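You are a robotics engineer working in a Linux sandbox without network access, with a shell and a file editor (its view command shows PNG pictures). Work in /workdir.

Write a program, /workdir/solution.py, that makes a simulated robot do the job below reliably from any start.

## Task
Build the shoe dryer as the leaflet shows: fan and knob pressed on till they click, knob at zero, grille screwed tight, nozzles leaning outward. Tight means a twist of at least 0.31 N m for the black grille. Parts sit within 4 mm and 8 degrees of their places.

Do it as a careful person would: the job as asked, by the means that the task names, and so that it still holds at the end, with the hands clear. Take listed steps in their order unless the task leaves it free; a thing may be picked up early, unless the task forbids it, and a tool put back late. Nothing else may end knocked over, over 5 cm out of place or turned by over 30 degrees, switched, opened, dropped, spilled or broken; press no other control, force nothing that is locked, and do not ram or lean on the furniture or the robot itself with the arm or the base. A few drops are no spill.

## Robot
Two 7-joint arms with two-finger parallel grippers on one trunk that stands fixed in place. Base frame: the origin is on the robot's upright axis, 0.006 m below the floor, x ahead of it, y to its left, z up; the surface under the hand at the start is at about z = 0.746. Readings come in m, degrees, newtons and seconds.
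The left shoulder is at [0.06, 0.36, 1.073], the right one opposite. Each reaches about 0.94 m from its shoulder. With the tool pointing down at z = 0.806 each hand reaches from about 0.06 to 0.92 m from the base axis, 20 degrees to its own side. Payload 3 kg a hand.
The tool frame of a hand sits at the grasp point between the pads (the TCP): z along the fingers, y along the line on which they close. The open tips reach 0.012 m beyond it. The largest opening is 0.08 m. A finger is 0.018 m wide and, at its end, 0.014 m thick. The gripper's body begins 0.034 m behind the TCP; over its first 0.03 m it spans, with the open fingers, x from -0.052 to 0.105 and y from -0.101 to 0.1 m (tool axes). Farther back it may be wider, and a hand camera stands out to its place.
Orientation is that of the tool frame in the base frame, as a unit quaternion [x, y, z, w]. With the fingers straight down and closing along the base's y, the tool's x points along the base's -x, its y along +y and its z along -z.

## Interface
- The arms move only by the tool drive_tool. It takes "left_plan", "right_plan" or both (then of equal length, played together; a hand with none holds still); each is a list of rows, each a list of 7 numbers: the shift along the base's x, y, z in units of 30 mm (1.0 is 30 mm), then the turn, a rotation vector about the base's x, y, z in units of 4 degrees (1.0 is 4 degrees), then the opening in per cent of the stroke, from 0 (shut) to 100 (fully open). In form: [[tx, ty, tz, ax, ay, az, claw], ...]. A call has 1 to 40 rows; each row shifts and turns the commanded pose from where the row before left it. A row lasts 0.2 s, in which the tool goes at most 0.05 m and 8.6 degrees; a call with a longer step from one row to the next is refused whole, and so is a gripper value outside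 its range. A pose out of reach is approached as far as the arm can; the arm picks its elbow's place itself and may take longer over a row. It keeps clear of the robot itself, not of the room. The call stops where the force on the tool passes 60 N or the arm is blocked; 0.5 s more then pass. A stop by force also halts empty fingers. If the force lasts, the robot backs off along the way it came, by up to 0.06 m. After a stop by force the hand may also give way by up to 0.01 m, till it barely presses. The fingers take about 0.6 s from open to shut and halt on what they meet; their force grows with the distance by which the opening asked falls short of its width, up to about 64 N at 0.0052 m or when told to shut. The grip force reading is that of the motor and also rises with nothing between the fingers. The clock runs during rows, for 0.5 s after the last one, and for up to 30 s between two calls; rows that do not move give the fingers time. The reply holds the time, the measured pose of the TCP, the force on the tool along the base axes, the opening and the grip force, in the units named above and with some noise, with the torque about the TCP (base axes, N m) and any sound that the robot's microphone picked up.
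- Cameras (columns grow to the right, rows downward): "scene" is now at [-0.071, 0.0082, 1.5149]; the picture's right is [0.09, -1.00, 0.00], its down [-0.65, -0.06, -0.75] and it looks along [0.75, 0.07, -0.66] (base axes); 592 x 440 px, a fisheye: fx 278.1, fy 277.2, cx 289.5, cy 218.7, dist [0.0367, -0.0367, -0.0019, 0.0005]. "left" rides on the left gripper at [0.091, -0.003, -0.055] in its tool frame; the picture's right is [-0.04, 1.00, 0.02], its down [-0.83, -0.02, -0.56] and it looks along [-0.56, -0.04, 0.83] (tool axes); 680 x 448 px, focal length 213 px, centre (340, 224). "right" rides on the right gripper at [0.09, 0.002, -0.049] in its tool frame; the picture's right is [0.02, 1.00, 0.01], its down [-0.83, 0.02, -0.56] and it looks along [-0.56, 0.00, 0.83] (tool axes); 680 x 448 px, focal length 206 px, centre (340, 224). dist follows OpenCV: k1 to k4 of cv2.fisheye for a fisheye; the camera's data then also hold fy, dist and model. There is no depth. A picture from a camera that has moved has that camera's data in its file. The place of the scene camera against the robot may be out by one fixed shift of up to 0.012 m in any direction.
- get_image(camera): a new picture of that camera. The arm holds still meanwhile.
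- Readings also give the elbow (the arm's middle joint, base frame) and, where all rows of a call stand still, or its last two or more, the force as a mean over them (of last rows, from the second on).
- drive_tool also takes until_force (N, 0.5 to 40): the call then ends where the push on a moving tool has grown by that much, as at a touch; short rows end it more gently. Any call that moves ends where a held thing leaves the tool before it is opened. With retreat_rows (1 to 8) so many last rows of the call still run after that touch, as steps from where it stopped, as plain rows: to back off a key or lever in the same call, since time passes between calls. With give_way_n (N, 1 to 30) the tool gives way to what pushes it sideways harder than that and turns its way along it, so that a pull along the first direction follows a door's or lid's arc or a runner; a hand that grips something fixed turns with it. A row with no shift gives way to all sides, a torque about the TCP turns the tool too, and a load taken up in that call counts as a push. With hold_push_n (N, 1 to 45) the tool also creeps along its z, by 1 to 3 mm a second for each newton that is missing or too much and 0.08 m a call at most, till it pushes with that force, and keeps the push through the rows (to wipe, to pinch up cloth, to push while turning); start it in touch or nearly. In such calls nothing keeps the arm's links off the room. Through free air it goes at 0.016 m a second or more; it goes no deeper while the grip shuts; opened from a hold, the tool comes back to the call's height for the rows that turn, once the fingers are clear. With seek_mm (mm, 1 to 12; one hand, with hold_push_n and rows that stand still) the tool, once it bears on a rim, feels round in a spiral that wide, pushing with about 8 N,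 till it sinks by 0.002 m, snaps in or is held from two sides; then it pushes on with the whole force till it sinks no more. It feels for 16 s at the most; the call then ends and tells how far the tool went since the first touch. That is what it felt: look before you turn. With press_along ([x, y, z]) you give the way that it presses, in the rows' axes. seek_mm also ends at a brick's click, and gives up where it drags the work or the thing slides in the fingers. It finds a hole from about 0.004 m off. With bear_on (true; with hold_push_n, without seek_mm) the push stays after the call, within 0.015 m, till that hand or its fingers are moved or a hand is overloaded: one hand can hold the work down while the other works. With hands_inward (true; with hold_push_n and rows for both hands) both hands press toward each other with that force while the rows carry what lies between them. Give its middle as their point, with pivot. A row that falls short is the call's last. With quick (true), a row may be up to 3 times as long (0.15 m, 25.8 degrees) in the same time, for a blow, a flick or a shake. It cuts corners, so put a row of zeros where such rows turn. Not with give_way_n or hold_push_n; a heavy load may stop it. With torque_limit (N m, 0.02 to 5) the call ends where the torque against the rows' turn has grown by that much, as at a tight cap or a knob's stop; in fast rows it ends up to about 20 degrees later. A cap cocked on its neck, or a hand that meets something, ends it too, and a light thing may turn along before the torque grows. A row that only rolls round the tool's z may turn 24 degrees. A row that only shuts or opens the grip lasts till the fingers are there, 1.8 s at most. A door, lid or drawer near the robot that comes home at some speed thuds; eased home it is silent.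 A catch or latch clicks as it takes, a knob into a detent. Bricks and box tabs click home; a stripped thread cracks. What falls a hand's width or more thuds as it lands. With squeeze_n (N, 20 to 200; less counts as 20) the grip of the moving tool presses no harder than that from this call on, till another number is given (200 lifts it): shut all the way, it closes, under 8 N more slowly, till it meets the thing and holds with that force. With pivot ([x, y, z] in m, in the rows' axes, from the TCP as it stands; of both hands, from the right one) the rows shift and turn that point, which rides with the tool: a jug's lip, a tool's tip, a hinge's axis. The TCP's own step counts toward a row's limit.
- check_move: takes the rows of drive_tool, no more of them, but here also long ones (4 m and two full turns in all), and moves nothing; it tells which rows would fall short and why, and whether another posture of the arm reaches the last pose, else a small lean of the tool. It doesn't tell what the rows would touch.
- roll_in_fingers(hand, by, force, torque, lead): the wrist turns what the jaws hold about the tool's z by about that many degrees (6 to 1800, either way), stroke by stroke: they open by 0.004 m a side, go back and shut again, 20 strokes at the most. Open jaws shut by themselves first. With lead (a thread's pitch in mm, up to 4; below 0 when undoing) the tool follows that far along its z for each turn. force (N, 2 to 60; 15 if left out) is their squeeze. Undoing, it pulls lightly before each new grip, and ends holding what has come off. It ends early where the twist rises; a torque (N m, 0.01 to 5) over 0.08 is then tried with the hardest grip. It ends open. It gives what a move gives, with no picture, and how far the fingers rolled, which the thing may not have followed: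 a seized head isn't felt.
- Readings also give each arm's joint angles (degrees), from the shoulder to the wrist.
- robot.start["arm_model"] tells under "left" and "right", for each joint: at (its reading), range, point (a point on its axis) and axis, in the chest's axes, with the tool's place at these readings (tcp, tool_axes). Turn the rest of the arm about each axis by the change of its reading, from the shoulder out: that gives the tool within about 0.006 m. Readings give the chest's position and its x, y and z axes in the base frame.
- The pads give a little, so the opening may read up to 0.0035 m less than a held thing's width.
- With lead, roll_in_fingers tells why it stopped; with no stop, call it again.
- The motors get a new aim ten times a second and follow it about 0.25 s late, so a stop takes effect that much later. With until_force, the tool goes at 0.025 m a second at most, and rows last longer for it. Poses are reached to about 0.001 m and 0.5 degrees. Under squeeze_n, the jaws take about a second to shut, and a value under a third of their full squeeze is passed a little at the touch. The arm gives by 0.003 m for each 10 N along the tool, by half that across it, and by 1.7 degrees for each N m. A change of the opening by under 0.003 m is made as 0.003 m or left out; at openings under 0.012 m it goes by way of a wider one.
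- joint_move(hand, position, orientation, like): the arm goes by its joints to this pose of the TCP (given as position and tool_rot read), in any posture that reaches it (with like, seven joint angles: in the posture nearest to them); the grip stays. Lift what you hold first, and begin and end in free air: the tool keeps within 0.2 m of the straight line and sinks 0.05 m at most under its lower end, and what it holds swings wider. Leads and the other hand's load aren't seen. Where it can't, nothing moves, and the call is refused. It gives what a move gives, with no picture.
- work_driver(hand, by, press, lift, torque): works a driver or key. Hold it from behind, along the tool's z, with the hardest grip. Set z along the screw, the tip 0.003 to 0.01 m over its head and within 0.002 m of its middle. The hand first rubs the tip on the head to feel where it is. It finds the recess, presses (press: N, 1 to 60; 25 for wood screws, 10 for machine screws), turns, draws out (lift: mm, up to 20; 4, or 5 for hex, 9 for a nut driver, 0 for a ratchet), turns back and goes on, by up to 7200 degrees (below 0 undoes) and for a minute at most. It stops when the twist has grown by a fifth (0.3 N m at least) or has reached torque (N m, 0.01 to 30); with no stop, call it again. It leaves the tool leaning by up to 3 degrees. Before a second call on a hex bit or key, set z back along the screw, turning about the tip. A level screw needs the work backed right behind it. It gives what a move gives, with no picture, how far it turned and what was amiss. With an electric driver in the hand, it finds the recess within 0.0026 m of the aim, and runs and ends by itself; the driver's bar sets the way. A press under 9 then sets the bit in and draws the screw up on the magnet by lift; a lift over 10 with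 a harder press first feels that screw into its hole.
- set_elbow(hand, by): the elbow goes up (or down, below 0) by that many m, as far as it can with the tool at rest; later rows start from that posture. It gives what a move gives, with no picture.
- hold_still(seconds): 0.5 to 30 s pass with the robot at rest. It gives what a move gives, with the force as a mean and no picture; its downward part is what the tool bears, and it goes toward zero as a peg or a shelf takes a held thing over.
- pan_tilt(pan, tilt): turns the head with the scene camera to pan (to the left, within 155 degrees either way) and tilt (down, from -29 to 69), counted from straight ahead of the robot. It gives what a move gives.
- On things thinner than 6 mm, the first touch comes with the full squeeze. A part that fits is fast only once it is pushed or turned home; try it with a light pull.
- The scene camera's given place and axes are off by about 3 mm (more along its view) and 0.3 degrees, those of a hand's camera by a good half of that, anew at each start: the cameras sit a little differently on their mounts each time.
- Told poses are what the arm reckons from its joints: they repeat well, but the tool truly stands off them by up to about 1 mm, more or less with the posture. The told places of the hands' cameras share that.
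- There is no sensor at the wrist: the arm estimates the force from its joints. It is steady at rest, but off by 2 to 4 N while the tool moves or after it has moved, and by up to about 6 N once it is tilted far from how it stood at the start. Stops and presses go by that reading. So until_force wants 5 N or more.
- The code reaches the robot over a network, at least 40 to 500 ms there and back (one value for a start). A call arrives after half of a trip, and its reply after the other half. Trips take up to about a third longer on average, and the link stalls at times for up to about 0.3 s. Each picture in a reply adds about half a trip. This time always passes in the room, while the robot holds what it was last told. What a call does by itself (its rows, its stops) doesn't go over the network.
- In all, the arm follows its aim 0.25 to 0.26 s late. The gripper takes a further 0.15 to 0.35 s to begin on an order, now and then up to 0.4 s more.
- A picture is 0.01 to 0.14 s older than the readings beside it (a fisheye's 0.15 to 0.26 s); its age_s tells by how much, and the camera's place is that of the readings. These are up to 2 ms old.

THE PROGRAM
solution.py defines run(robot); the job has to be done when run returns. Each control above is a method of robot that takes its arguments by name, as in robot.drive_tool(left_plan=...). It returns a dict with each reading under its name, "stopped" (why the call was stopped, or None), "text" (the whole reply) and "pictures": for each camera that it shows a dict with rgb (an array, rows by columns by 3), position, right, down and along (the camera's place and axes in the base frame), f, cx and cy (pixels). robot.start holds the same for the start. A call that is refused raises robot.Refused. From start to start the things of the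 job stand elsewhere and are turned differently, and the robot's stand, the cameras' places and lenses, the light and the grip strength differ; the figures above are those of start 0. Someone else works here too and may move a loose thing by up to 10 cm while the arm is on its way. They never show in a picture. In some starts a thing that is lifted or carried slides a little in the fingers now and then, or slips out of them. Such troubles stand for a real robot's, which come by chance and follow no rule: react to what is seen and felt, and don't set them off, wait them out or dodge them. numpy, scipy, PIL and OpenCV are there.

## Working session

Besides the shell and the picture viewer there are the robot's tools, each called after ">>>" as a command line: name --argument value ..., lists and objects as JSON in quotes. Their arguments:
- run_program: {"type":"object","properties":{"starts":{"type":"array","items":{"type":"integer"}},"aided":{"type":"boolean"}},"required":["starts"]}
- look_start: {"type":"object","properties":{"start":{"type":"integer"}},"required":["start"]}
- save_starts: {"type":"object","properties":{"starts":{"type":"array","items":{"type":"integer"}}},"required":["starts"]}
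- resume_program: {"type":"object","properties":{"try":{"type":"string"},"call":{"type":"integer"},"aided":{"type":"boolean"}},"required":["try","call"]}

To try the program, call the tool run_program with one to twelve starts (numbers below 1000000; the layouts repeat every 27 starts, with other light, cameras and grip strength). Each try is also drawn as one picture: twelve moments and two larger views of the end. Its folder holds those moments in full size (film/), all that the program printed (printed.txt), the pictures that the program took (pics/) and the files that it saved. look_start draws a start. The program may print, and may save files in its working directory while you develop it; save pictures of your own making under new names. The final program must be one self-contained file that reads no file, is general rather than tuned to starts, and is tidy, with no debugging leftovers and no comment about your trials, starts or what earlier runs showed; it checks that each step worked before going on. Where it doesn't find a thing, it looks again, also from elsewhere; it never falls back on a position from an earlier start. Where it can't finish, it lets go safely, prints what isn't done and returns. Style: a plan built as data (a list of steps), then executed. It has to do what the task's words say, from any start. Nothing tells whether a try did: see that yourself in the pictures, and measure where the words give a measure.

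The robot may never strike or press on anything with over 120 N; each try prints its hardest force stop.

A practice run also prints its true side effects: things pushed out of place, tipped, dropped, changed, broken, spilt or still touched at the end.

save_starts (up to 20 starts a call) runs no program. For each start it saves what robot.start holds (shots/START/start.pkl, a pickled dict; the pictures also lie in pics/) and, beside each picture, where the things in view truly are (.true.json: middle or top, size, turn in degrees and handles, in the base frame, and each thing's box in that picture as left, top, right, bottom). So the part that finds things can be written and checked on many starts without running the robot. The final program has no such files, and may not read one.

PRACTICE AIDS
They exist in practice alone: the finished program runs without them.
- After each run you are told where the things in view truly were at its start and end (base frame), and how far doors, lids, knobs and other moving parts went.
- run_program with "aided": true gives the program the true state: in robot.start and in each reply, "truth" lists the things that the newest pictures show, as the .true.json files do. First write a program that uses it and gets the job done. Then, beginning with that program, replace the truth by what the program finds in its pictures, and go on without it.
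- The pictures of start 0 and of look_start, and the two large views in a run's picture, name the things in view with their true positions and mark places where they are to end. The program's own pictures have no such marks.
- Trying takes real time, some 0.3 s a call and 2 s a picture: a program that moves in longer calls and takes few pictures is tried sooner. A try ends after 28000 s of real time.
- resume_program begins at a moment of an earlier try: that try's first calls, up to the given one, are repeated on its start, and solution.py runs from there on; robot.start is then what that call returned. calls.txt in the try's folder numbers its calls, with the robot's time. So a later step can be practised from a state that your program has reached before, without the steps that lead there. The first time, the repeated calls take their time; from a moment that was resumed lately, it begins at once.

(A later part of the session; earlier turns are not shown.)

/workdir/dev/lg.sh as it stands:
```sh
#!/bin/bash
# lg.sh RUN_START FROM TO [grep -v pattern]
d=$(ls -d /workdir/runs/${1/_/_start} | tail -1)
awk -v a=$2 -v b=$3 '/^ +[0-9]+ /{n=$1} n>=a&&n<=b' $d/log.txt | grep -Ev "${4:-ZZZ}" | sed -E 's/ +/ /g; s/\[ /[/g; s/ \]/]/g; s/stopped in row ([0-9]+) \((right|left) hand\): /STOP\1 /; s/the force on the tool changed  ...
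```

>>> run_program --starts '[139,140,147,148,149,150,151,152,153,154,155,156]'

```text
start 139: the program ran to its end; ended at 1017 s after 714 calls; force stops 0; side effects: none; picture: runs/064_start139/film.png
truly, at the start (base frame, m): shoe dryer base middle [0.75, -0.088, 0.773], turned -104.0 degrees; short black duct middle [0.824, -0.321, 0.78], turned 104.0 degrees; teal nozzle middle [0.935, 0.242, 0.791], turned 82.0 degrees; short black duct middle [0.695, -0.412, 0.78], turned -105.0 degrees; teal nozzle middle [0.862, 0.251, 0.791], turned 82.0 degrees; long white duct middle [0.768, -0.391, 0.808], turned 6.0 degrees; teal nozzle middle [0.921, 0.134, 0.791], turned -98.0 degrees; long white duct middle [0.768, -0.287, 0.808], turned -55.0 degrees; teal nozzle middle [0.798, 0.154, 0.791], turned 124.0 degrees; yellow charcoal cartridge middle [0.644, -0.49, 0.746], turned 161.0 degrees; yellow charcoal cartridge middle [0.559, -0.381, 0.765], turned -109.0 degrees; blue filter middle [0.722, 0.333, 0.749], turned -60.0 degrees; white fan wheel middle [0.62, -0.29, 0.754], turned -109.0 degrees; black grille middle [0.662, 0.117, 0.755], turned 56.0 degrees; orange timer knob middle [0.804, 0.221, 0.75], turned -94.0 degrees; duct board middle [0.68, -0.352, 0.743], turned -109.0 degrees
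truly, at the end (base frame, m): shoe dryer base middle [0.697, -0.062, 0.773], turned -93.0 degrees; short black duct middle [0.62, -0.141, 0.83], turned -93.0 degrees; teal nozzle middle [0.629, 0.037, 0.898], turned 87.0 degrees; short black duct middle [0.629, 0.024, 0.83], turned -93.0 degrees; teal nozzle middle [0.619, -0.154, 0.898], turned -93.0 degrees; long white duct middle [0.766, -0.149, 0.858], turned 87.0 degrees; teal nozzle middle [0.774, 0.03, 0.956], turned 87.0 degrees; long white duct middle [0.774, 0.017, 0.858], turned -93.0 degrees; teal nozzle middle [0.765, -0.162, 0.956], turned -93.0 degrees; yellow charcoal cartridge middle [0.692, -0.145, 0.783], turned -93.0 degrees; yellow charcoal cartridge middle [0.701, 0.02, 0.783], turned -28.0 degrees; blue filter middle [0.697, -0.062, 0.798], turned -93.0 degrees; black grille middle [0.697, -0.062, 0.808], turned -34.0 degrees; orange timer knob middle [0.617, -0.058, 0.799], turned -93.0 degrees
[714] The shoe dryer is built.
[714] time 1016.6 cpu 125

start 140: the program ran to its end; ended at 1141 s after 732 calls; force stops 0; side effects: none; picture: runs/064_start140/film.png
truly, at the start (base frame, m): shoe dryer base middle [0.736, 0.021, 0.781], turned -77.0 degrees; short black duct middle [0.834, -0.142, 0.788], turned -127.0 degrees; teal nozzle middle [0.767, 0.47, 0.8], turned 72.0 degrees; short black duct middle [0.835, -0.42, 0.754], turned 21.0 degrees; teal nozzle middle [0.667, 0.414, 0.8], turned 13.0 degrees; long white duct middle [0.87, -0.264, 0.818], turned -120.0 degrees; teal nozzle middle [0.77, 0.355, 0.8], turned -41.0 degrees; long white duct middle [0.934, -0.326, 0.818], turned 19.0 degrees; teal nozzle middle [0.683, 0.269, 0.8], turned -66.0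 degrees; yellow charcoal cartridge middle [0.941, -0.192, 0.773], turned 120.0 degrees; yellow charcoal cartridge middle [0.72, -0.342, 0.773], turned -77.0 degrees; blue filter middle [0.536, 0.347, 0.756], turned 114.0 degrees; white fan wheel middle [0.724, -0.229, 0.762], turned -77.0 degrees; black grille middle [0.594, 0.2, 0.765], turned 173.0 degrees; orange timer knob middle [0.603, 0.415, 0.757], turned -13.0 degrees; nozzle board middle [0.672, 0.324, 0.75], turned -68.0 degrees
truly, at the end (base frame, m): shoe dryer base middle [0.664, -0.025, 0.781], turned -77.0 degrees; short black duct middle [0.61, -0.125, 0.84], turned 103.0 degrees; teal nozzle middle [0.716, 0.088, 0.971], turned 104.0 degrees; short black duct middle [0.571, 0.041, 0.84], turned -77.0 degrees; teal nozzle middle [0.613, -0.138, 0.911], turned -77.0 degrees; long white duct middle [0.719, 0.075, 0.87], turned 103.0 degrees; teal nozzle middle [0.569, 0.054, 0.911], turned 102.0 degrees; long white duct middle [0.758, -0.091, 0.87], turned 103.0 degrees; teal nozzle middle [0.76, -0.105, 0.971], turned -77.0 degrees; yellow charcoal cartridge middle [0.684, -0.108, 0.791], turned -73.0 degrees; yellow charcoal cartridge middle [0.644, 0.058, 0.791], turned 22.0 degrees; blue filter middle [0.664, -0.024, 0.808], turned 87.0 degrees; black grille middle [0.664, -0.025, 0.817], turned 147.0 degrees; orange timer knob middle [0.584, -0.044, 0.809], turned -77.0 degrees
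[97] fan: the fan is not where it was
[732] The shoe dryer is built.
[732] time 1141.1 cpu 132

start 147: the program ran to its end; ended at 1010 s after 705 calls; force stops 0; side effects: none; picture: runs/064_start147/film.png
truly, at the start (base frame, m): shoe dryer base middle [0.631, 0.068, 0.783], turned -90.0 degrees; short black duct middle [0.666, -0.198, 0.79], turned -41.0 degrees; teal nozzle middle [0.76, 0.375, 0.801], turned 83.0 degrees; short black duct middle [0.749, -0.061, 0.758], turned 152.0 degrees; teal nozzle middle [0.685, 0.384, 0.801], turned 83.0 degrees; long white duct middle [0.655, -0.133, 0.817], turned -42.0 degrees; teal nozzle middle [0.747, 0.268, 0.801], turned -97.0 degrees; long white duct middle [0.797, -0.326, 0.81], turned 47.0 degrees; teal nozzle middle [0.652, 0.261, 0.801], turned 158.0 degrees; yellow charcoal cartridge middle [0.794, -0.17, 0.768], turned -39.0 degrees; yellow charcoal cartridge middle [0.54, -0.277, 0.776], turned -90.0 degrees; blue filter middle [0.523, 0.44, 0.76], turned -6.0 degrees; white fan wheel middle [0.567, -0.175, 0.765], turned -90.0 degrees; black grille middle [0.479, 0.255, 0.766], turned -19.0 degrees; orange timer knob middle [0.612, 0.398, 0.761], turned -167.0 degrees; duct board middle [0.642, -0.212, 0.754], turned -90.0 degrees
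truly, at the end (base frame, m): shoe dryer base middle [0.631, 0.067, 0.783], turned -91.0 degrees; short black duct middle [0.561, 0.148, 0.838], turned -90.0 degrees; teal nozzle middle [0.56, 0.16, 0.904], turned 91.0 degrees; short black duct middle [0.559, -0.012, 0.838], turned 89.0 degrees; teal nozzle middle [0.559, -0.025, 0.904], turned -91.0 degrees; long white duct middle [0.702, 0.146, 0.866], turned -90.0 degrees; teal nozzle middle [0.7, -0.027, 0.96], turned -91.0 degrees; long white duct middle [0.7, -0.013, 0.866], turned 89.0 degrees; teal nozzle middle [0.702, 0.158, 0.96], turned 90.0 degrees; yellow charcoal cartridge middle [0.631, 0.147, 0.792], turned 75.0 degrees; yellow charcoal cartridge middle [0.63, -0.013, 0.792], turned -27.0 degrees; blue filter middle [0.632, 0.067, 0.808], turned -54.0 degrees; black grille middle [0.631, 0.067, 0.817], turned 84.0 degrees; orange timer knob middle [0.554, 0.068, 0.809], turned -89.0 degrees
[705] The shoe dryer is built.
[705] time 1010.1 cpu 95

start 148: the program ran to its end; ended at 1086 s after 690 calls; force stops 0; side effects: none; picture: runs/064_start148/film.png
truly, at the start (base frame, m): shoe dryer base middle [0.635, 0.095, 0.783], turned -179.0 degrees; short black duct middle [0.904, -0.303, 0.757], turned 74.0 degrees; teal nozzle middle [0.815, 0.457, 0.801], turned 56.0 degrees; short black duct middle [0.834, -0.099, 0.789], turned -67.0 degrees; teal nozzle middle [0.705, 0.468, 0.801], turned 20.0 degrees; long white duct middle [0.717, -0.161, 0.818], turned 159.0 degrees; teal nozzle middle [0.797, 0.304, 0.801], turned -87.0 degrees; long white duct middle [0.785, -0.205, 0.818], turned -69.0 degrees; teal nozzle middle [0.724, 0.3, 0.801], turned -87.0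 degrees; yellow charcoal cartridge middle [0.715, -0.275, 0.775], turned 100.0 degrees; yellow charcoal cartridge middle [0.598, -0.239, 0.775], turned -93.0 degrees; blue filter middle [0.592, 0.469, 0.759], turned -173.0 degrees; white fan wheel middle [0.632, -0.135, 0.764], turned -93.0 degrees; black grille middle [0.564, 0.272, 0.768], turned 77.0 degrees; orange timer knob middle [0.629, 0.393, 0.76], turned -114.0 degrees; nozzle board middle [0.678, 0.355, 0.754], turned -87.0 degrees
truly, at the end (base frame, m): shoe dryer base middle [0.634, 0.095, 0.783], turned -180.0 degrees; short black duct middle [0.552, 0.166, 0.839], turned 0.0 degrees; teal nozzle middle [0.73, 0.023, 0.964], turned 1.0 degrees; short black duct middle [0.716, 0.168, 0.839], turned 1.0 degrees; teal nozzle middle [0.54, 0.021, 0.964], turned -179.0 degrees; long white duct middle [0.717, 0.023, 0.868], turned -179.0 degrees; teal nozzle middle [0.539, 0.167, 0.907], turned -180.0 degrees; long white duct middle [0.552, 0.021, 0.868], turned 0.0 degrees; teal nozzle middle [0.729, 0.169, 0.907], turned 1.0 degrees; yellow charcoal cartridge middle [0.716, 0.095, 0.794], turned 46.0 degrees; yellow charcoal cartridge middle [0.552, 0.094, 0.792], turned -63.0 degrees; blue filter middle [0.635, 0.095, 0.808], turned 154.0 degrees; black grille middle [0.634, 0.095, 0.817], turned 75.0 degrees; orange timer knob middle [0.634, 0.174, 0.809], turned 180.0 degrees
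[150] filter: the part has left the fingers
[690] The shoe dryer is built.
[690] time 1085.9 cpu 151

start 149: the program ran to its end; ended at 1057 s after 781 calls; force stops 0; side effects: none; picture: runs/064_start149/film.png
truly, at the start (base frame, m): shoe dryer base middle [0.66, 0.11, 0.785], turned -82.0 degrees; short black duct middle [0.732, -0.152, 0.792], turned 59.0 degrees; teal nozzle middle [0.738, 0.62, 0.762], turned 146.0 degrees; short black duct middle [0.706, -0.067, 0.792], turned -21.0 degrees; teal nozzle middle [0.623, 0.483, 0.804], turned 50.0 degrees; long white duct middle [0.759, -0.235, 0.821], turned -101.0 degrees; teal nozzle middle [0.727, 0.332, 0.804], turned -93.0 degrees; long white duct middle [0.839, -0.1, 0.821], turned -96.0 degrees; teal nozzle middle [0.631, 0.322, 0.804], turned 12.0 degrees; yellow charcoal cartridge middle [0.802, -0.222, 0.778], turned 124.0 degrees; yellow charcoal cartridge middle [0.604, -0.234, 0.778], turned -83.0 degrees; blue filter middle [0.497, 0.474, 0.761], turned 167.0 degrees; white fan wheel middle [0.619, -0.124, 0.766], turned -83.0 degrees; black grille middle [0.524, 0.33, 0.77], turned -30.0 degrees; orange timer knob middle [0.585, 0.415, 0.762], turned 157.0 degrees; duct board middle [0.701, -0.153, 0.755], turned -83.0 degrees
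truly, at the end (base frame, m): shoe dryer base middle [0.66, 0.11, 0.785], turned -82.0 degrees; short black duct middle [0.576, 0.183, 0.843], turned 98.0 degrees; teal nozzle middle [0.575, 0.197, 0.912], turned 97.0 degrees; short black duct middle [0.598, 0.018, 0.843], turned -82.0 degrees; teal nozzle middle [0.746, 0.024, 0.97], turned -82.0 degrees; long white duct middle [0.722, 0.203, 0.872], turned -83.0 degrees; teal nozzle middle [0.6, 0.004, 0.912], turned -82.0 degrees; long white duct middle [0.744, 0.037, 0.872], turned -82.0 degrees; teal nozzle middle [0.721, 0.216, 0.97], turned 95.0 degrees; yellow charcoal cartridge middle [0.671, 0.027, 0.795], turned 74.0 degrees; yellow charcoal cartridge middle [0.65, 0.194, 0.795], turned 176.0 degrees; blue filter middle [0.66, 0.11, 0.811], turned 125.0 degrees; black grille middle [0.66, 0.11, 0.82], turned -12.0 degrees; orange timer knob middle [0.58, 0.1, 0.812], turned -84.0 degrees; nozzle board middle [0.62, 0.395, 0.756], turned -93.0 degrees
[288] first cartridge: the part has left the fingers
[703] second low nozzle: the part has left the fingers
[703] withdrawing: the part has left the fingers
[781] The shoe dryer is built.
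[781] time 1056.9 cpu 105

start 150: the program ran to its end; ended at 1078 s after 654 calls; force stops 0; side effects: none; picture: runs/064_start150/film.png
truly, at the start (base frame, m): shoe dryer base middle [0.675, 0.061, 0.78], turned -85.0 degrees; short black duct middle [0.802, -0.312, 0.787], turned -80.0 degrees; teal nozzle middle [0.734, 0.453, 0.798], turned 107.0 degrees; short black duct middle [0.755, -0.306, 0.787], turned 70.0 degrees; teal nozzle middle [0.664, 0.432, 0.798], turned 107.0 degrees; long white duct middle [0.815, -0.219, 0.816], turned 176.0 degrees; teal nozzle middle [0.768, 0.342, 0.798], turned -73.0 degrees; long white duct middle [0.748, -0.13, 0.816], turned 11.0 degrees; teal nozzle middle [0.685, 0.303, 0.798], turned 20.0 degrees; yellow charcoal cartridge middle [0.701, -0.294, 0.773], turned 97.0 degrees; yellow charcoal cartridge middle [0.592, -0.295, 0.773], turned -88.0 degrees; blue filter middle [0.533, 0.467, 0.756], turned 35.0 degrees; white fan wheel middle [0.618, -0.189, 0.762], turned -88.0 degrees; black grille middle [0.551, 0.252, 0.765], turned 39.0 degrees; orange timer knob middle [0.646, 0.338, 0.757], turned -145.0 degrees; nozzle board middle [0.639, 0.364, 0.751], turned -73.0 degrees
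truly, at the end (base frame, m): shoe dryer base middle [0.675, 0.061, 0.78], turned -86.0 degrees; short black duct middle [0.597, 0.137, 0.837], turned -86.0 degrees; teal nozzle middle [0.609, -0.04, 0.905], turned -86.0 degrees; short black duct middle [0.609, -0.026, 0.837], turned 94.0 degrees; teal nozzle middle [0.595, 0.15, 0.905], turned 94.0 degrees; long white duct middle [0.742, 0.148, 0.866], turned 94.0 degrees; teal nozzle middle [0.741, 0.161, 0.963], turned 94.0 degrees; long white duct middle [0.754, -0.016, 0.866], turned 94.0 degrees; teal nozzle middle [0.755, -0.028, 0.963], turned -86.0 degrees; yellow charcoal cartridge middle [0.681, -0.022, 0.79], turned 5.0 degrees; yellow charcoal cartridge middle [0.669, 0.142, 0.79], turned -19.0 degrees; blue filter middle [0.676, 0.06, 0.806], turned 1.0 degrees; black grille middle [0.675, 0.061, 0.815], turned 32.0 degrees; orange timer knob middle [0.596, 0.055, 0.807], turned -85.0 degrees
[309] second cartridge: the part has left the fingers
[654] The shoe dryer is built.
[654] time 1077.5 cpu 124

start 151: the program ran to its end; ended at 983 s after 667 calls; force stops 0; side effects: none; picture: runs/064_start151/film.png
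truly, at the start (base frame, m): shoe dryer base middle [0.674, 0.245, 0.788], turned -83.0 degrees; short black duct middle [0.726, 0.0, 0.795], turned -156.0 degrees; teal nozzle middle [0.702, 0.643, 0.806], turned 43.0 degrees; short black duct middle [0.729, -0.086, 0.795], turned 12.0 degrees; teal nozzle middle [0.614, 0.613, 0.806], turned 28.0 degrees; long white duct middle [0.843, 0.012, 0.823], turned -108.0 degrees; teal nozzle middle [0.757, 0.504, 0.806], turned -73.0 degrees; long white duct middle [0.856, -0.073, 0.823], turned 54.0 degrees; teal nozzle middle [0.699, 0.459, 0.806], turned 105.0 degrees; yellow charcoal cartridge middle [0.782, -0.031, 0.781], turned -59.0 degrees; yellow charcoal cartridge middle [0.624, -0.111, 0.781], turned -79.0 degrees; blue filter middle [0.44, 0.611, 0.761], turned -139.0 degrees; white fan wheel middle [0.631, -0.003, 0.77], turned -79.0 degrees; black grille middle [0.581, 0.422, 0.773], turned 168.0 degrees; orange timer knob middle [0.605, 0.554, 0.765], turned 32.0 degrees; nozzle board middle [0.629, 0.521, 0.759], turned -73.0 degrees
truly, at the end (base frame, m): shoe dryer base middle [0.673, 0.244, 0.788], turned -83.0 degrees; short black duct middle [0.592, 0.315, 0.844], turned -82.0 degrees; teal nozzle middle [0.732, 0.348, 0.968], turned 97.0 degrees; short black duct middle [0.613, 0.155, 0.844], turned -82.0 degrees; teal nozzle middle [0.757, 0.159, 0.968], turned -82.0 degrees; long white duct middle [0.734, 0.334, 0.872], turned 97.0 degrees; teal nozzle middle [0.591, 0.328, 0.912], turned 97.0 degrees; long white duct middle [0.755, 0.173, 0.872], turned 98.0 degrees; teal nozzle middle [0.614, 0.142, 0.912], turned -82.0 degrees; yellow charcoal cartridge middle [0.684, 0.164, 0.798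], turned -57.0 degrees; yellow charcoal cartridge middle [0.663, 0.325, 0.798], turned -129.0 degrees; blue filter middle [0.674, 0.244, 0.813], turned 91.0 degrees; black grille middle [0.673, 0.244, 0.822], turned 26.0 degrees; orange timer knob middle [0.596, 0.234, 0.814], turned -83.0 degrees; nozzle board middle [0.629, 0.521, 0.759], turned -72.0 degrees
[64] fan: the fan is not where it was
[667] The shoe dryer is built.
[667] time 982.7 cpu 126

start 152: the program ran to its end; ended at 1838 s after 943 calls; force stops 0; side effects: none; picture: runs/064_start152/film.png
truly, at the start (base frame, m): shoe dryer base middle [0.7, 0.027, 0.778], turned -98.0 degrees; short black duct middle [0.85, -0.377, 0.753], turned -107.0 degrees; teal nozzle middle [0.842, 0.375, 0.796], turned 80.0 degrees; short black duct middle [0.813, -0.194, 0.784], turned -94.0 degrees; teal nozzle middle [0.771, 0.388, 0.796], turned 80.0 degrees; long white duct middle [0.788, -0.267, 0.812], turned 28.0 degrees; teal nozzle middle [0.822, 0.263, 0.796], turned -100.0 degrees; long white duct middle [0.724, -0.354, 0.812], turned 100.0 degrees; teal nozzle middle [0.751, 0.276, 0.796], turned -100.0 degrees; yellow charcoal cartridge middle [0.732, -0.296, 0.77], turned 36.0 degrees; yellow charcoal cartridge middle [0.562, -0.303, 0.77], turned -98.0 degrees; blue filter middle [0.696, 0.439, 0.755], turned 35.0 degrees; white fan wheel middle [0.604, -0.205, 0.76], turned -98.0 degrees; black grille middle [0.607, 0.243, 0.764], turned 42.0 degrees; orange timer knob middle [0.692, 0.361, 0.756], turned 33.0 degrees; duct board middle [0.673, -0.252, 0.749], turned -98.0 degrees
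truly, at the end (base frame, m): shoe dryer base middle [0.699, 0.027, 0.778], turned -98.0 degrees; short black duct middle [0.619, -0.043, 0.833], turned -98.0 degrees; teal nozzle middle [0.757, -0.074, 0.956], turned -97.0 degrees; short black duct middle [0.64, 0.116, 0.833], turned -98.0 degrees; teal nozzle middle [0.781, 0.11, 0.956], turned 83.0 degrees; long white duct middle [0.78, 0.097, 0.861], turned 82.0 degrees; teal nozzle middle [0.642, 0.128, 0.9], turned 82.0 degrees; long white duct middle [0.759, -0.062, 0.861], turned -97.0 degrees; teal nozzle middle [0.617, -0.055, 0.9], turned -98.0 degrees; yellow charcoal cartridge middle [0.689, -0.053, 0.788], turned -78.0 degrees; yellow charcoal cartridge middle [0.71, 0.106, 0.787], turned -35.0 degrees; blue filter middle [0.7, 0.027, 0.803], turned 75.0 degrees; black grille middle [0.699, 0.027, 0.812], turned 10.0 degrees; orange timer knob middle [0.623, 0.037, 0.804], turned -98.0 degrees
[352] first long duct: the part has left the fingers
[638] first low nozzle: the part is not yet off its peg
[713] second low nozzle: the part has left the fingers
[764] second low nozzle: the nozzle is not where it was
[853] second low nozzle: the nozzle is not where it was
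[943] The shoe dryer is built.
[943] time 1838.3 cpu 160

start 153: the program ran to its end; ended at 923 s after 534 calls; force stops 0; side effects: none; picture: runs/064_start153/film.png
truly, at the start (base frame, m): shoe dryer base middle [0.617, 0.132, 0.781], turned 4.0 degrees; short black duct middle [0.885, -0.049, 0.755], turned 121.0 degrees; teal nozzle middle [0.848, 0.476, 0.798], turned -21.0 degrees; short black duct middle [0.69, -0.184, 0.787], turned -177.0 degrees; teal nozzle middle [0.772, 0.454, 0.798], turned 83.0 degrees; long white duct middle [0.75, -0.099, 0.816], turned -52.0 degrees; teal nozzle middle [0.827, 0.335, 0.798], turned -97.0 degrees; long white duct middle [0.808, -0.201, 0.816], turned -44.0 degrees; teal nozzle middle [0.758, 0.344, 0.798], turned -97.0 degrees; yellow charcoal cartridge middle [0.626, -0.24, 0.773], turned -93.0 degrees; yellow charcoal cartridge middle [0.565, -0.237, 0.773], turned -93.0 degrees; blue filter middle [0.583, 0.521, 0.754], turned -125.0 degrees; white fan wheel middle [0.599, -0.134, 0.762], turned -93.0 degrees; black grille middle [0.507, 0.383, 0.758], turned -14.0 degrees; orange timer knob middle [0.682, 0.429, 0.757], turned -77.0 degrees; nozzle board middle [0.724, 0.404, 0.751], turned -97.0 degrees
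truly, at the end (base frame, m): shoe dryer base middle [0.616, 0.132, 0.781], turned 4.0 degrees; short black duct middle [0.703, 0.065, 0.837], turned 4.0 degrees; teal nozzle middle [0.517, 0.198, 0.962], turned -176.0 degrees; short black duct middle [0.54, 0.054, 0.837], turned -176.0 degrees; teal nozzle middle [0.706, 0.211, 0.962], turned 4.0 degrees; long white duct middle [0.693, 0.21, 0.865], turned 3.0 degrees; teal nozzle middle [0.527, 0.053, 0.905], turned -176.0 degrees; long white duct middle [0.53, 0.199, 0.865], turned 4.0 degrees; teal nozzle middle [0.715, 0.067, 0.905], turned 4.0 degrees; yellow charcoal cartridge middle [0.698, 0.137, 0.79], turned -136.0 degrees; yellow charcoal cartridge middle [0.534, 0.127, 0.79], turned -73.0 degrees; blue filter middle [0.617, 0.132, 0.806], turned -144.0 degrees; black grille middle [0.616, 0.132, 0.815], turned 13.0 degrees; orange timer knob middle [0.622, 0.053, 0.807], turned 9.0 degrees
[534] The shoe dryer is built.
[534] time 922.6 cpu 87

start 154: the program ran to its end; ended at 851 s after 555 calls; force stops 0; side effects: none; picture: runs/064_start154/film.png
truly, at the start (base frame, m): shoe dryer base middle [0.681, 0.14, 0.775], turned -89.0 degrees; short black duct middle [0.742, -0.26, 0.782], turned -110.0 degrees; teal nozzle middle [0.786, 0.45, 0.793], turned 84.0 degrees; short black duct middle [0.809, -0.168, 0.782], turned -48.0 degrees; teal nozzle middle [0.716, 0.456, 0.793], turned 84.0 degrees; long white duct middle [0.728, -0.07, 0.81], turned 174.0 degrees; teal nozzle middle [0.776, 0.34, 0.793], turned -96.0 degrees; long white duct middle [0.748, -0.149, 0.81], turned -123.0 degrees; teal nozzle middle [0.705, 0.347, 0.793], turned -96.0 degrees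; yellow charcoal cartridge middle [0.68, -0.233, 0.768], turned -88.0 degrees; yellow charcoal cartridge middle [0.619, -0.235, 0.768], turned -88.0 degrees; blue filter middle [0.594, 0.523, 0.752], turned 113.0 degrees; white fan wheel middle [0.643, -0.132, 0.757], turned -88.0 degrees; black grille middle [0.535, 0.375, 0.761], turned -97.0 degrees; orange timer knob middle [0.653, 0.445, 0.753], turned 92.0 degrees; duct board middle [0.719, -0.166, 0.746], turned -88.0 degrees
truly, at the end (base frame, m): shoe dryer base middle [0.681, 0.14, 0.775], turned -89.0 degrees; short black duct middle [0.608, 0.219, 0.83], turned -89.0 degrees; teal nozzle middle [0.75, 0.235, 0.953], turned 89.0 degrees; short black duct middle [0.612, 0.058, 0.83], turned -89.0 degrees; teal nozzle middle [0.754, 0.049, 0.953], turned -89.0 degrees; long white duct middle [0.75, 0.222, 0.858], turned 91.0 degrees; teal nozzle middle [0.607, 0.232, 0.897], turned 91.0 degrees; long white duct middle [0.753, 0.062, 0.858], turned -89.0 degrees; teal nozzle middle [0.613, 0.045, 0.897], turned -89.0 degrees; yellow charcoal cartridge middle [0.683, 0.06, 0.785], turned 160.0 degrees; yellow charcoal cartridge middle [0.679, 0.221, 0.785], turned -151.0 degrees; blue filter middle [0.681, 0.14, 0.8], turned 94.0 degrees; black grille middle [0.681, 0.14, 0.809], turned -147.0 degrees; orange timer knob middle [0.604, 0.138, 0.801], turned -91.0 degrees
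[555] The shoe dryer is built.
[555] time 851.3 cpu 81

start 155: the program ran to its end; ended at 1698 s after 1284 calls; force stops 1, the hardest at 62 N; side effects: none; picture: runs/064_start155/film.png
truly, at the start (base frame, m): shoe dryer base middle [0.705, 0.091, 0.791], turned -90.0 degrees; short black duct middle [0.72, -0.147, 0.798], turned 95.0 degrees; teal nozzle middle [0.856, 0.483, 0.809], turned -111.0 degrees; short black duct middle [0.764, -0.272, 0.798], turned 19.0 degrees; teal nozzle middle [0.767, 0.445, 0.809], turned 89.0 degrees; long white duct middle [0.836, -0.165, 0.827], turned -132.0 degrees; teal nozzle middle [0.847, 0.308, 0.809], turned 44.0 degrees; long white duct middle [0.848, -0.268, 0.827], turned -75.0 degrees; teal nozzle middle [0.764, 0.329, 0.809], turned -91.0 degrees; yellow charcoal cartridge middle [0.91, -0.077, 0.775], turned 8.0 degrees; yellow charcoal cartridge middle [0.603, -0.258, 0.783], turned -90.0 degrees; blue filter middle [0.57, 0.502, 0.765], turned 24.0 degrees; white fan wheel middle [0.634, -0.148, 0.771], turned -90.0 degrees; black grille middle [0.578, 0.288, 0.773], turned 20.0 degrees; orange timer knob middle [0.697, 0.41, 0.766], turned -138.0 degrees; nozzle board middle [0.718, 0.388, 0.759], turned -91.0 degrees
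truly, at the end (base frame, m): shoe dryer base middle [0.705, 0.092, 0.791], turned -90.0 degrees; short black duct middle [0.629, 0.006, 0.849], turned 90.0 degrees; teal nozzle middle [0.629, -0.007, 0.921], turned -90.0 degrees; short black duct middle [0.63, 0.177, 0.849], turned 89.0 degrees; teal nozzle middle [0.782, 0.19, 0.98], turned 90.0 degrees; long white duct middle [0.78, 0.006, 0.879], turned 89.0 degrees; teal nozzle middle [0.63, 0.191, 0.921], turned 89.0 degrees; long white duct middle [0.782, 0.176, 0.879], turned -90.0 degrees; teal nozzle middle [0.779, -0.008, 0.98], turned -91.0 degrees; yellow charcoal cartridge middle [0.704, 0.006, 0.801], turned -140.0 degrees; yellow charcoal cartridge middle [0.706, 0.177, 0.801], turned -107.0 degrees; blue filter middle [0.705, 0.091, 0.817], turned -12.0 degrees; black grille middle [0.705, 0.092, 0.827], turned 92.0 degrees; orange timer knob middle [0.622, 0.092, 0.818], turned -92.0 degrees
[307] second cartridge: the part has left the fingers
[485] second long duct: the part has left the fingers
[523] second long duct: the part has left the fingers
[621] first high nozzle: the part has left the fingers
[869] second low nozzle: the right arm stopped: stopped in row 1 (right hand): the force on the tool passed its limit at 62 N (the readings are from after the stop); the commanded pose is now the measured one
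[887] withdrawing: the right arm stopped: out of reach
[1117] second low nozzle: the part does not go in
[1154] second low nozzle: the part has left the fingers
[1208] second low nozzle: the part has left the fingers
[1284] The shoe dryer is built.
[1284] time 1698.0 cpu 225

start 156: the program ran to its end; ended at 1015 s after 608 calls; force stops 0; side effects: none; picture: runs/064_start156/film.png
truly, at the start (base frame, m): shoe dryer base middle [0.648, 0.02, 0.771], turned -95.0 degrees; short black duct middle [0.705, -0.194, 0.778], turned 158.0 degrees; teal nozzle middle [0.791, 0.416, 0.789], turned -144.0 degrees; short black duct middle [0.68, -0.297, 0.778], turned -64.0 degrees; teal nozzle middle [0.717, 0.378, 0.789], turned 97.0 degrees; long white duct middle [0.663, -0.382, 0.807], turned -64.0 degrees; teal nozzle middle [0.802, 0.277, 0.789], turned -83.0 degrees; long white duct middle [0.856, -0.377, 0.746], turned -106.0 degrees; teal nozzle middle [0.735, 0.239, 0.789], turned 66.0 degrees; yellow charcoal cartridge middle [0.582, -0.336, 0.764], turned -96.0 degrees; yellow charcoal cartridge middle [0.521, -0.33, 0.764], turned -96.0 degrees; blue filter middle [0.546, 0.401, 0.748], turned 152.0 degrees; white fan wheel middle [0.56, -0.228, 0.753], turned -96.0 degrees; black grille middle [0.576, 0.222, 0.757], turned 126.0 degrees; orange timer knob middle [0.648, 0.337, 0.748], turned 33.0 degrees; duct board middle [0.632, -0.274, 0.742], turned -96.0 degrees
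truly, at the end (base frame, m): shoe dryer base middle [0.64, 0.016, 0.771], turned -96.0 degrees; short black duct middle [0.56, -0.058, 0.828], turned 84.0 degrees; teal nozzle middle [0.702, -0.087, 0.953], turned -96.0 degrees; short black duct middle [0.577, 0.105, 0.828], turned -96.0 degrees; teal nozzle middle [0.722, 0.102, 0.953], turned 84.0 degrees; long white duct middle [0.72, 0.09, 0.856], turned 84.0 degrees; teal nozzle middle [0.578, 0.117, 0.896], turned 84.0 degrees; long white duct middle [0.703, -0.073, 0.856], turned 84.0 degrees; teal nozzle middle [0.559, -0.071, 0.896], turned -96.0 degrees; yellow charcoal cartridge middle [0.631, -0.065, 0.781], turned -44.0 degrees; yellow charcoal cartridge middle [0.649, 0.097, 0.781], turned -31.0 degrees; blue filter middle [0.639, 0.016, 0.797], turned 108.0 degrees; black grille middle [0.64, 0.016, 0.806], turned 151.0 degrees; orange timer knob middle [0.561, 0.024, 0.798], turned -96.0 degrees
[608] The shoe dryer is built.
[608] time 1014.9 cpu 120
```

```bash
cd /workdir/dev && grep "ROUTE\|!!\|STEP" ../runs/064_start155/log.txt | sed -n '/second low nozzle 0/,$p' | cut -c1-150; W=135 ./lg.sh 064_155 792 872 | grep -v "follow base\| img " | cut -c1-135 | sed 's/Tz [-0-9.]* //' | tail -75
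```

```text
== STEP second low nozzle 0 call 839 t 1154.0 cpu 182
  ROUTE nozzle [410.8  93.4 793.7] pick right g351 lean4 insert right g351 lean60
!! second low nozzle: the right arm stopped: stopped in row 1 (right hand): the force on the tool passed its limit at 62 N (the readings are from afte
== STEP second low nozzle 1 call 869 t 1203.8 cpu 192
!! withdrawing: the right arm stopped: out of reach
  ROUTE nozzle [404.2  92.2 797.6] pick right g351 lean4 insert right g351 lean60
!! second low nozzle: the part does not go in
== STEP second low nozzle 2 call 1117 t 1452.9 cpu 207
  ROUTE nozzle [434.5  91.6 792.6] pick left g536 lean62 insert left g536 lean36
!! second low nozzle: the part has left the fingers
== STEP second low nozzle 3 call 1154 t 1505.9 cpu 211
  ROUTE nozzle [424.1   0.6 766.6] pick right g219 lean44 hand_over left g46 lean88 insert left g46 lean0
!! second low nozzle: the part has left the fingers
== STEP second low nozzle 4 call 1208 t 1585.2 cpu 215
  ROUTE nozzle [ 492.4 -120.8  766.5] pick right g219 lean42 hand_over left g48 lean95 insert left g48 lean10
!! The shoe dryer is built.
!! time 1698.0 cpu 225
 812 t1122 L goes_in/lower/drive 7 [0.3 0.1 -34.1] until_force=6 -> [627.9 5.4 888.6] F [-1.5 -0.6 2.1] w37.3 E1 STOP7 force
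 short 6.7
 813 t1124 L release/lift_off/grip 1 [0. 0. 0.] -> [627.9 5.4 888.6] F [-1.5 -1. 2.] w47.1 E1
 814 t1125 L lift_off/back_out/drive 3 [0. 0.1 34.6] -> [627.6 5.9 923.7] F [-1.6 -1.3 0.5] w47.1 E1
 follow short duct 0.47 [0.1 0. -0.1 0.2 -0.1 -0.5] 
 gauge -0.1
== STEP first low nozzle 0 call 815 t 1125.1 cpu 180
 ROUTE nozzle [856.7 482. 808.5] pick left g17 lean5 insert left g17 lean5
 816 t1128 L approach/travel/drive 8 [159.7 188.5 146.7] -> [787.2 193.6 1069.5] F [-1.5 -1.4 1.1] w55.2 E7
 817 t1131 L approach/travel/drive 11 [65. 276.7 -171.9] -> [851.9 470.7 897.1] F [-1.8 -3. 0.6] w55.2 E11
 818 t1132 L travel/reach/drive 1 [0.1 -0. -2.7] -> [851.9 470.7 895.5] F [-1.1 -1.3 1.5] w55.2 E11
 follow nozzle 0.73 [-0.2 1.2 0. 0. -0. -0.1] 
 820 t1133 L approach/reach/drive 1 [-0.1 1.2 -17.1] -> [852.5 471.7 877.8] F [-1.8 -1.9 1.2] w55.2 E12
 821 t1135 L approach/lower/drive 10 [-0.1 0. -45.6] until_force=6 -> [852.3 471.6 832.] F [-1.2 -1.3 2.] w55.2 E11
 short -0.4
 follow nozzle 0.7 [0.4 0.5 -0. 0.1 -0. -0.2] 
 824 t1138 L take_hold/close_on/grip 1 [0. 0. 0.] -> [852.3 471.7 832.1] F [-1.2 -1.3 2.] w45.8 E11
 held nozzle 0.69 0.46 [0. 0.5 -0. 0. 0. -0.2] 
 826 t1140 L lifts_alone/reach/drive 3 [0.1 -0.1 16.8] -> [852.3 471.9 848.9] F [-0.8 -1.7 0.2] w45.8 E11
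 held nozzle 0.7 0.67 [-0.1 0.3 -0.1 -0.1 -0. -0.] 
 LOAD 1.7 stays 0.50 nozzle free foot 7.3 []
 829 t1145 L carry/travel/drive 12 [-210.9 -267.7 173.] -> [641. 204.1 1022.2] F [-2.1 -2. -0.7] w45.8 E16
 830 t1147 L carry/travel/drive 7 [-13.8 -223.4 -33.2] -> [627.6 -19. 988.7] F [-1.3 -0.4 0.8] w45.8 E36
 831 t1148 L travel/reach/drive 1 [-0. -0.1 -3.1] -> [627.2 -19.8 985.5] F [-0.8 -1.6 1.] w45.8 E37
 held nozzle 0.71 0.69 [0.4 -0.5 0.2 0.1 0. -0.2] 
 follow short duct None [0. 0. 0. 0. 0. 0.] 
 833 t1149 L insert/reach/drive 2 [1.1 -0.3 -16.8] -> [629. -19.8 968.7] F [-0.4 -0.7 1.1] w45.8 E38
 held nozzle 0.7 0.62 [0.2 -0. 0.1 0. 0. 0.1] 
 follow short duct None [0. 0. 0. 0. 0. 0.] 
 835 t1151 L goes_in/lower/drive 7 [-0.1 -0.1 -31.8] until_force=6 -> [628.8 -19.7 944.1] F [-1.2 -0.3 1.9] w45.8 E39 STOP7 fo
 short 7.0
 held nozzle 0.72 0.45 [-0. 0.2 0. -0. 0. -0.1] 
 837 t1152 L release/lift_off/grip 1 [0. 0. 0.] -> [628.8 -19.7 944.1] F [-1.1 -0.4 1.4] w55.7 E39
 838 t1154 L lift_off/back_out/drive 6 [-0.3 0. 62.8] -> [628.1 -20. 1007.5] F [-1.3 -1.1 0.2] w55.7 E35
 follow nozzle 0.77 [0.1 -0. 0.2 0.2 0.3 0.4] 
 gauge 0.2
== STEP second low nozzle 0 call 839 t 1154.0 cpu 182
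 ROUTE nozzle [410.8 93.4 793.7] pick right g351 lean4 insert right g351 lean60
 840 t1165 L fly/travel/drive 5 [-21.4 142.4 81.4] -> [606.4 123.1 1088.2] F [-1.2 -2.6 0.6] w55.7 E12
 841 t1167 L fly/travel/drive 5 [-74.8 135.6 39.1] -> [531.8 258.7 1127.3] F [-0.9 -2. 0.2] w55.7 E13
 842 t1169 L fly/travel/drive 4 [-94.8 88.5 -0.] -> [437.5 346.4 1127.6] F [-1. -1.6 0.8] w55.7 E15
 843 t1170 L fly/travel/drive 3 [-97.3 52.3 -32.4] -> [340.7 398.3 1094.3] F [-0.5 -1.3 1.6] w55.7 E3
 844 t1172 L approach/park/straighten joint 1 [0 0 0] hand=left position=[0.34, 0.3992122664871532, 1.09] orientation=[0.0, 1.0, 0.0, 6
 845 t1174 R approach/travel/drive 4 [87.1 108.5 -7.1] -> [427. -201.3 1082.8] F [-1.2 0.2 -0.7] w53.8 E24
 846 t1176 R approach/travel/drive 5 [46.9 162.5 -73.2] -> [474.3 -39.5 1010.8] F [-0.3 0.8 -1.] w53.8 E3
 847 t1178 R approach/travel/drive 6 [-32.4 154.5 -127.8] -> [441.5 114.7 882.6] F [-0.5 -0.7 0.2] w53.8 E45
 848 t1179 R travel/reach/drive 1 [-0.1 0.2 -11.9] -> [441.3 115.4 870.9] F [-0.9 -1.1 -0.6] w53.8 E47
 follow nozzle 0.33 [3.3 6.5 0.2 0. -0.1 -4.] 
 850 t1180 R approach/reach/drive 1 [3.7 6.2 -17.] -> [445.3 122.2 853.4] F [-0.7 0.3 -2.1] w53.8 E47
 851 t1184 R approach/lower/drive 16 [0.3 -4.6 -77.7] until_force=6 -> [445.5 117.2 774.7] F [-0.9 0.1 0.1] w53.8 E50
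 short -1.1
 follow nozzle 0.31 [-1.2 -2. 0. 0. -0. -4.5] 
 853 t1185 R take_hold/reach/drive 1 [-1.2 -1.2 0.3] -> [444.4 116.4 774.8] F [-0.1 -0.1 -1.] w53.8 E47
 855 t1189 R take_hold/close_on/grip 1 [0. 0. 0.] -> [444.2 116.4 774.7] F [-0.1 -0.1 -0.9] w45.3 E48
 held nozzle 0.34 0.37 [-2. -1.6 0.8 0. -6.6 1.8] 
 857 t1190 R lifts_alone/reach/drive 3 [-0.1 0.2 16.4] -> [444. 116.5 791.5] F [-0.3 -0.9 -1.1] w45.3 E48
 held nozzle 0.45 0.35 [0.3 -0.6 0.1 -0. -0. 1.5] 
 LOAD 0.1 stays 0.46 nozzle free foot 0.4 []
 860 t1195 R carry/travel/drive 13 [93.7 13.6 59.5] -> [537.9 130.1 851.7] F [-1. -0.8 -2.7] w45.3 E26
 861 t1198 R carry/travel/drive 12 [89. 44.6 79.6] -> [626.6 175.3 931.1] F [-1.9 -1.1 -1.6] w45.3 E4
 862 t1199 R travel/reach/drive 1 [0.1 -0.1 -5.9] -> [626.8 174.6 925.5] F [-2.1 -2.4 -0.7] w45.3 E4
 held nozzle 0.5 0.4 [1.4 -0.5 -2.6 -0.3 -0.6 -0.3] 
 follow short duct None [0. 0. 0. 0. 0. 0.] 
 864 t1200 R insert/reach/drive 2 [-0.1 0.4 -19.3] -> [626.8 176.1 914.3] F [-1.6 -3.5 14.] w44.2 E3
 865 t1201 R insert/reach/drive 1 [-0.1 -1. -8.5] -> [627.7 176.3 914.1] F [-1.7 -3.6 26.3] w44.2 E3
 866 t1202 R insert/reach/drive 1 [-1. -1.2 -8.3] -> [628.2 175.6 913.9] F [-0.8 -3.4 38.1] w44.2 E3
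 held nozzle 0.53 0.38 [0.4 0.2 0.1 -0.1 -0. 1.7] 
 follow short duct None [0. 0. 0. 0. 0. 0.] 
 868 t1203 R insert/reach/drive 1 [-1.5 0. -8.3] -> [628. 176.4 913.6] F [0.7 -4. 51.6] w44.4 E3
 869 t1204 R insert/reach/drive 1 [-1.3 -0.8 -8.] -> [629.5 176.4 911.] F [-1.6 -1.4 -1.7] w44.2 E2 stops so far: 1, the hardes
!! second low nozzle: the right arm stopped: STOP1 the force on the tool passed its limit at 62 N (the readings are from after the stop
== STEP second low nozzle 1 call 869 t 1203.8 cpu 192
 870 t1206 R carry/travel/drive 8 [-0. 0. 184.5] -> [629.7 176.9 1096.9] F [-1.1 -2.3 -1.7] w44.2 E6 stops so far: 1, the harde
 871 t1208 R carry/travel/drive 7 [25. -182.6 2.6] -> [654.3 -6.3 1099.6] F [-0.6 -1.2 -1.4] w44.2 E1 stops so far: 1, the hard
 872 t1210 R carry/travel/drive 6 [-67.1 -169.8 9.5] -> [586.2 -176.2 1108.1] F [0.1 -2.1 -1.9] w44.2 E1 stops so far: 1, the h
```

```bash
cd /workdir; ls; wc -l src/*.py; cat dev/build.sh
```

```text
dev
pics
runs
shots
solution.py
src
src_bak_058
src_bak_062
src_bak_063
start0
view
   317 src/p1.py
   363 src/p2.py
   292 src/p3.py
   972 src/p4.py
  1944 total
#!/bin/sh
cd /workdir; cat src/p[0-9].py > dev/main.py
if [ "$1" = final ]; then cp dev/main.py solution.py; elif [ -n "$1" ]; then cat dev/main.py dev/hook.py > solution.py; [ "$1" != hook ] && cat dev/$1.py >> solution.py; fi; true
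```

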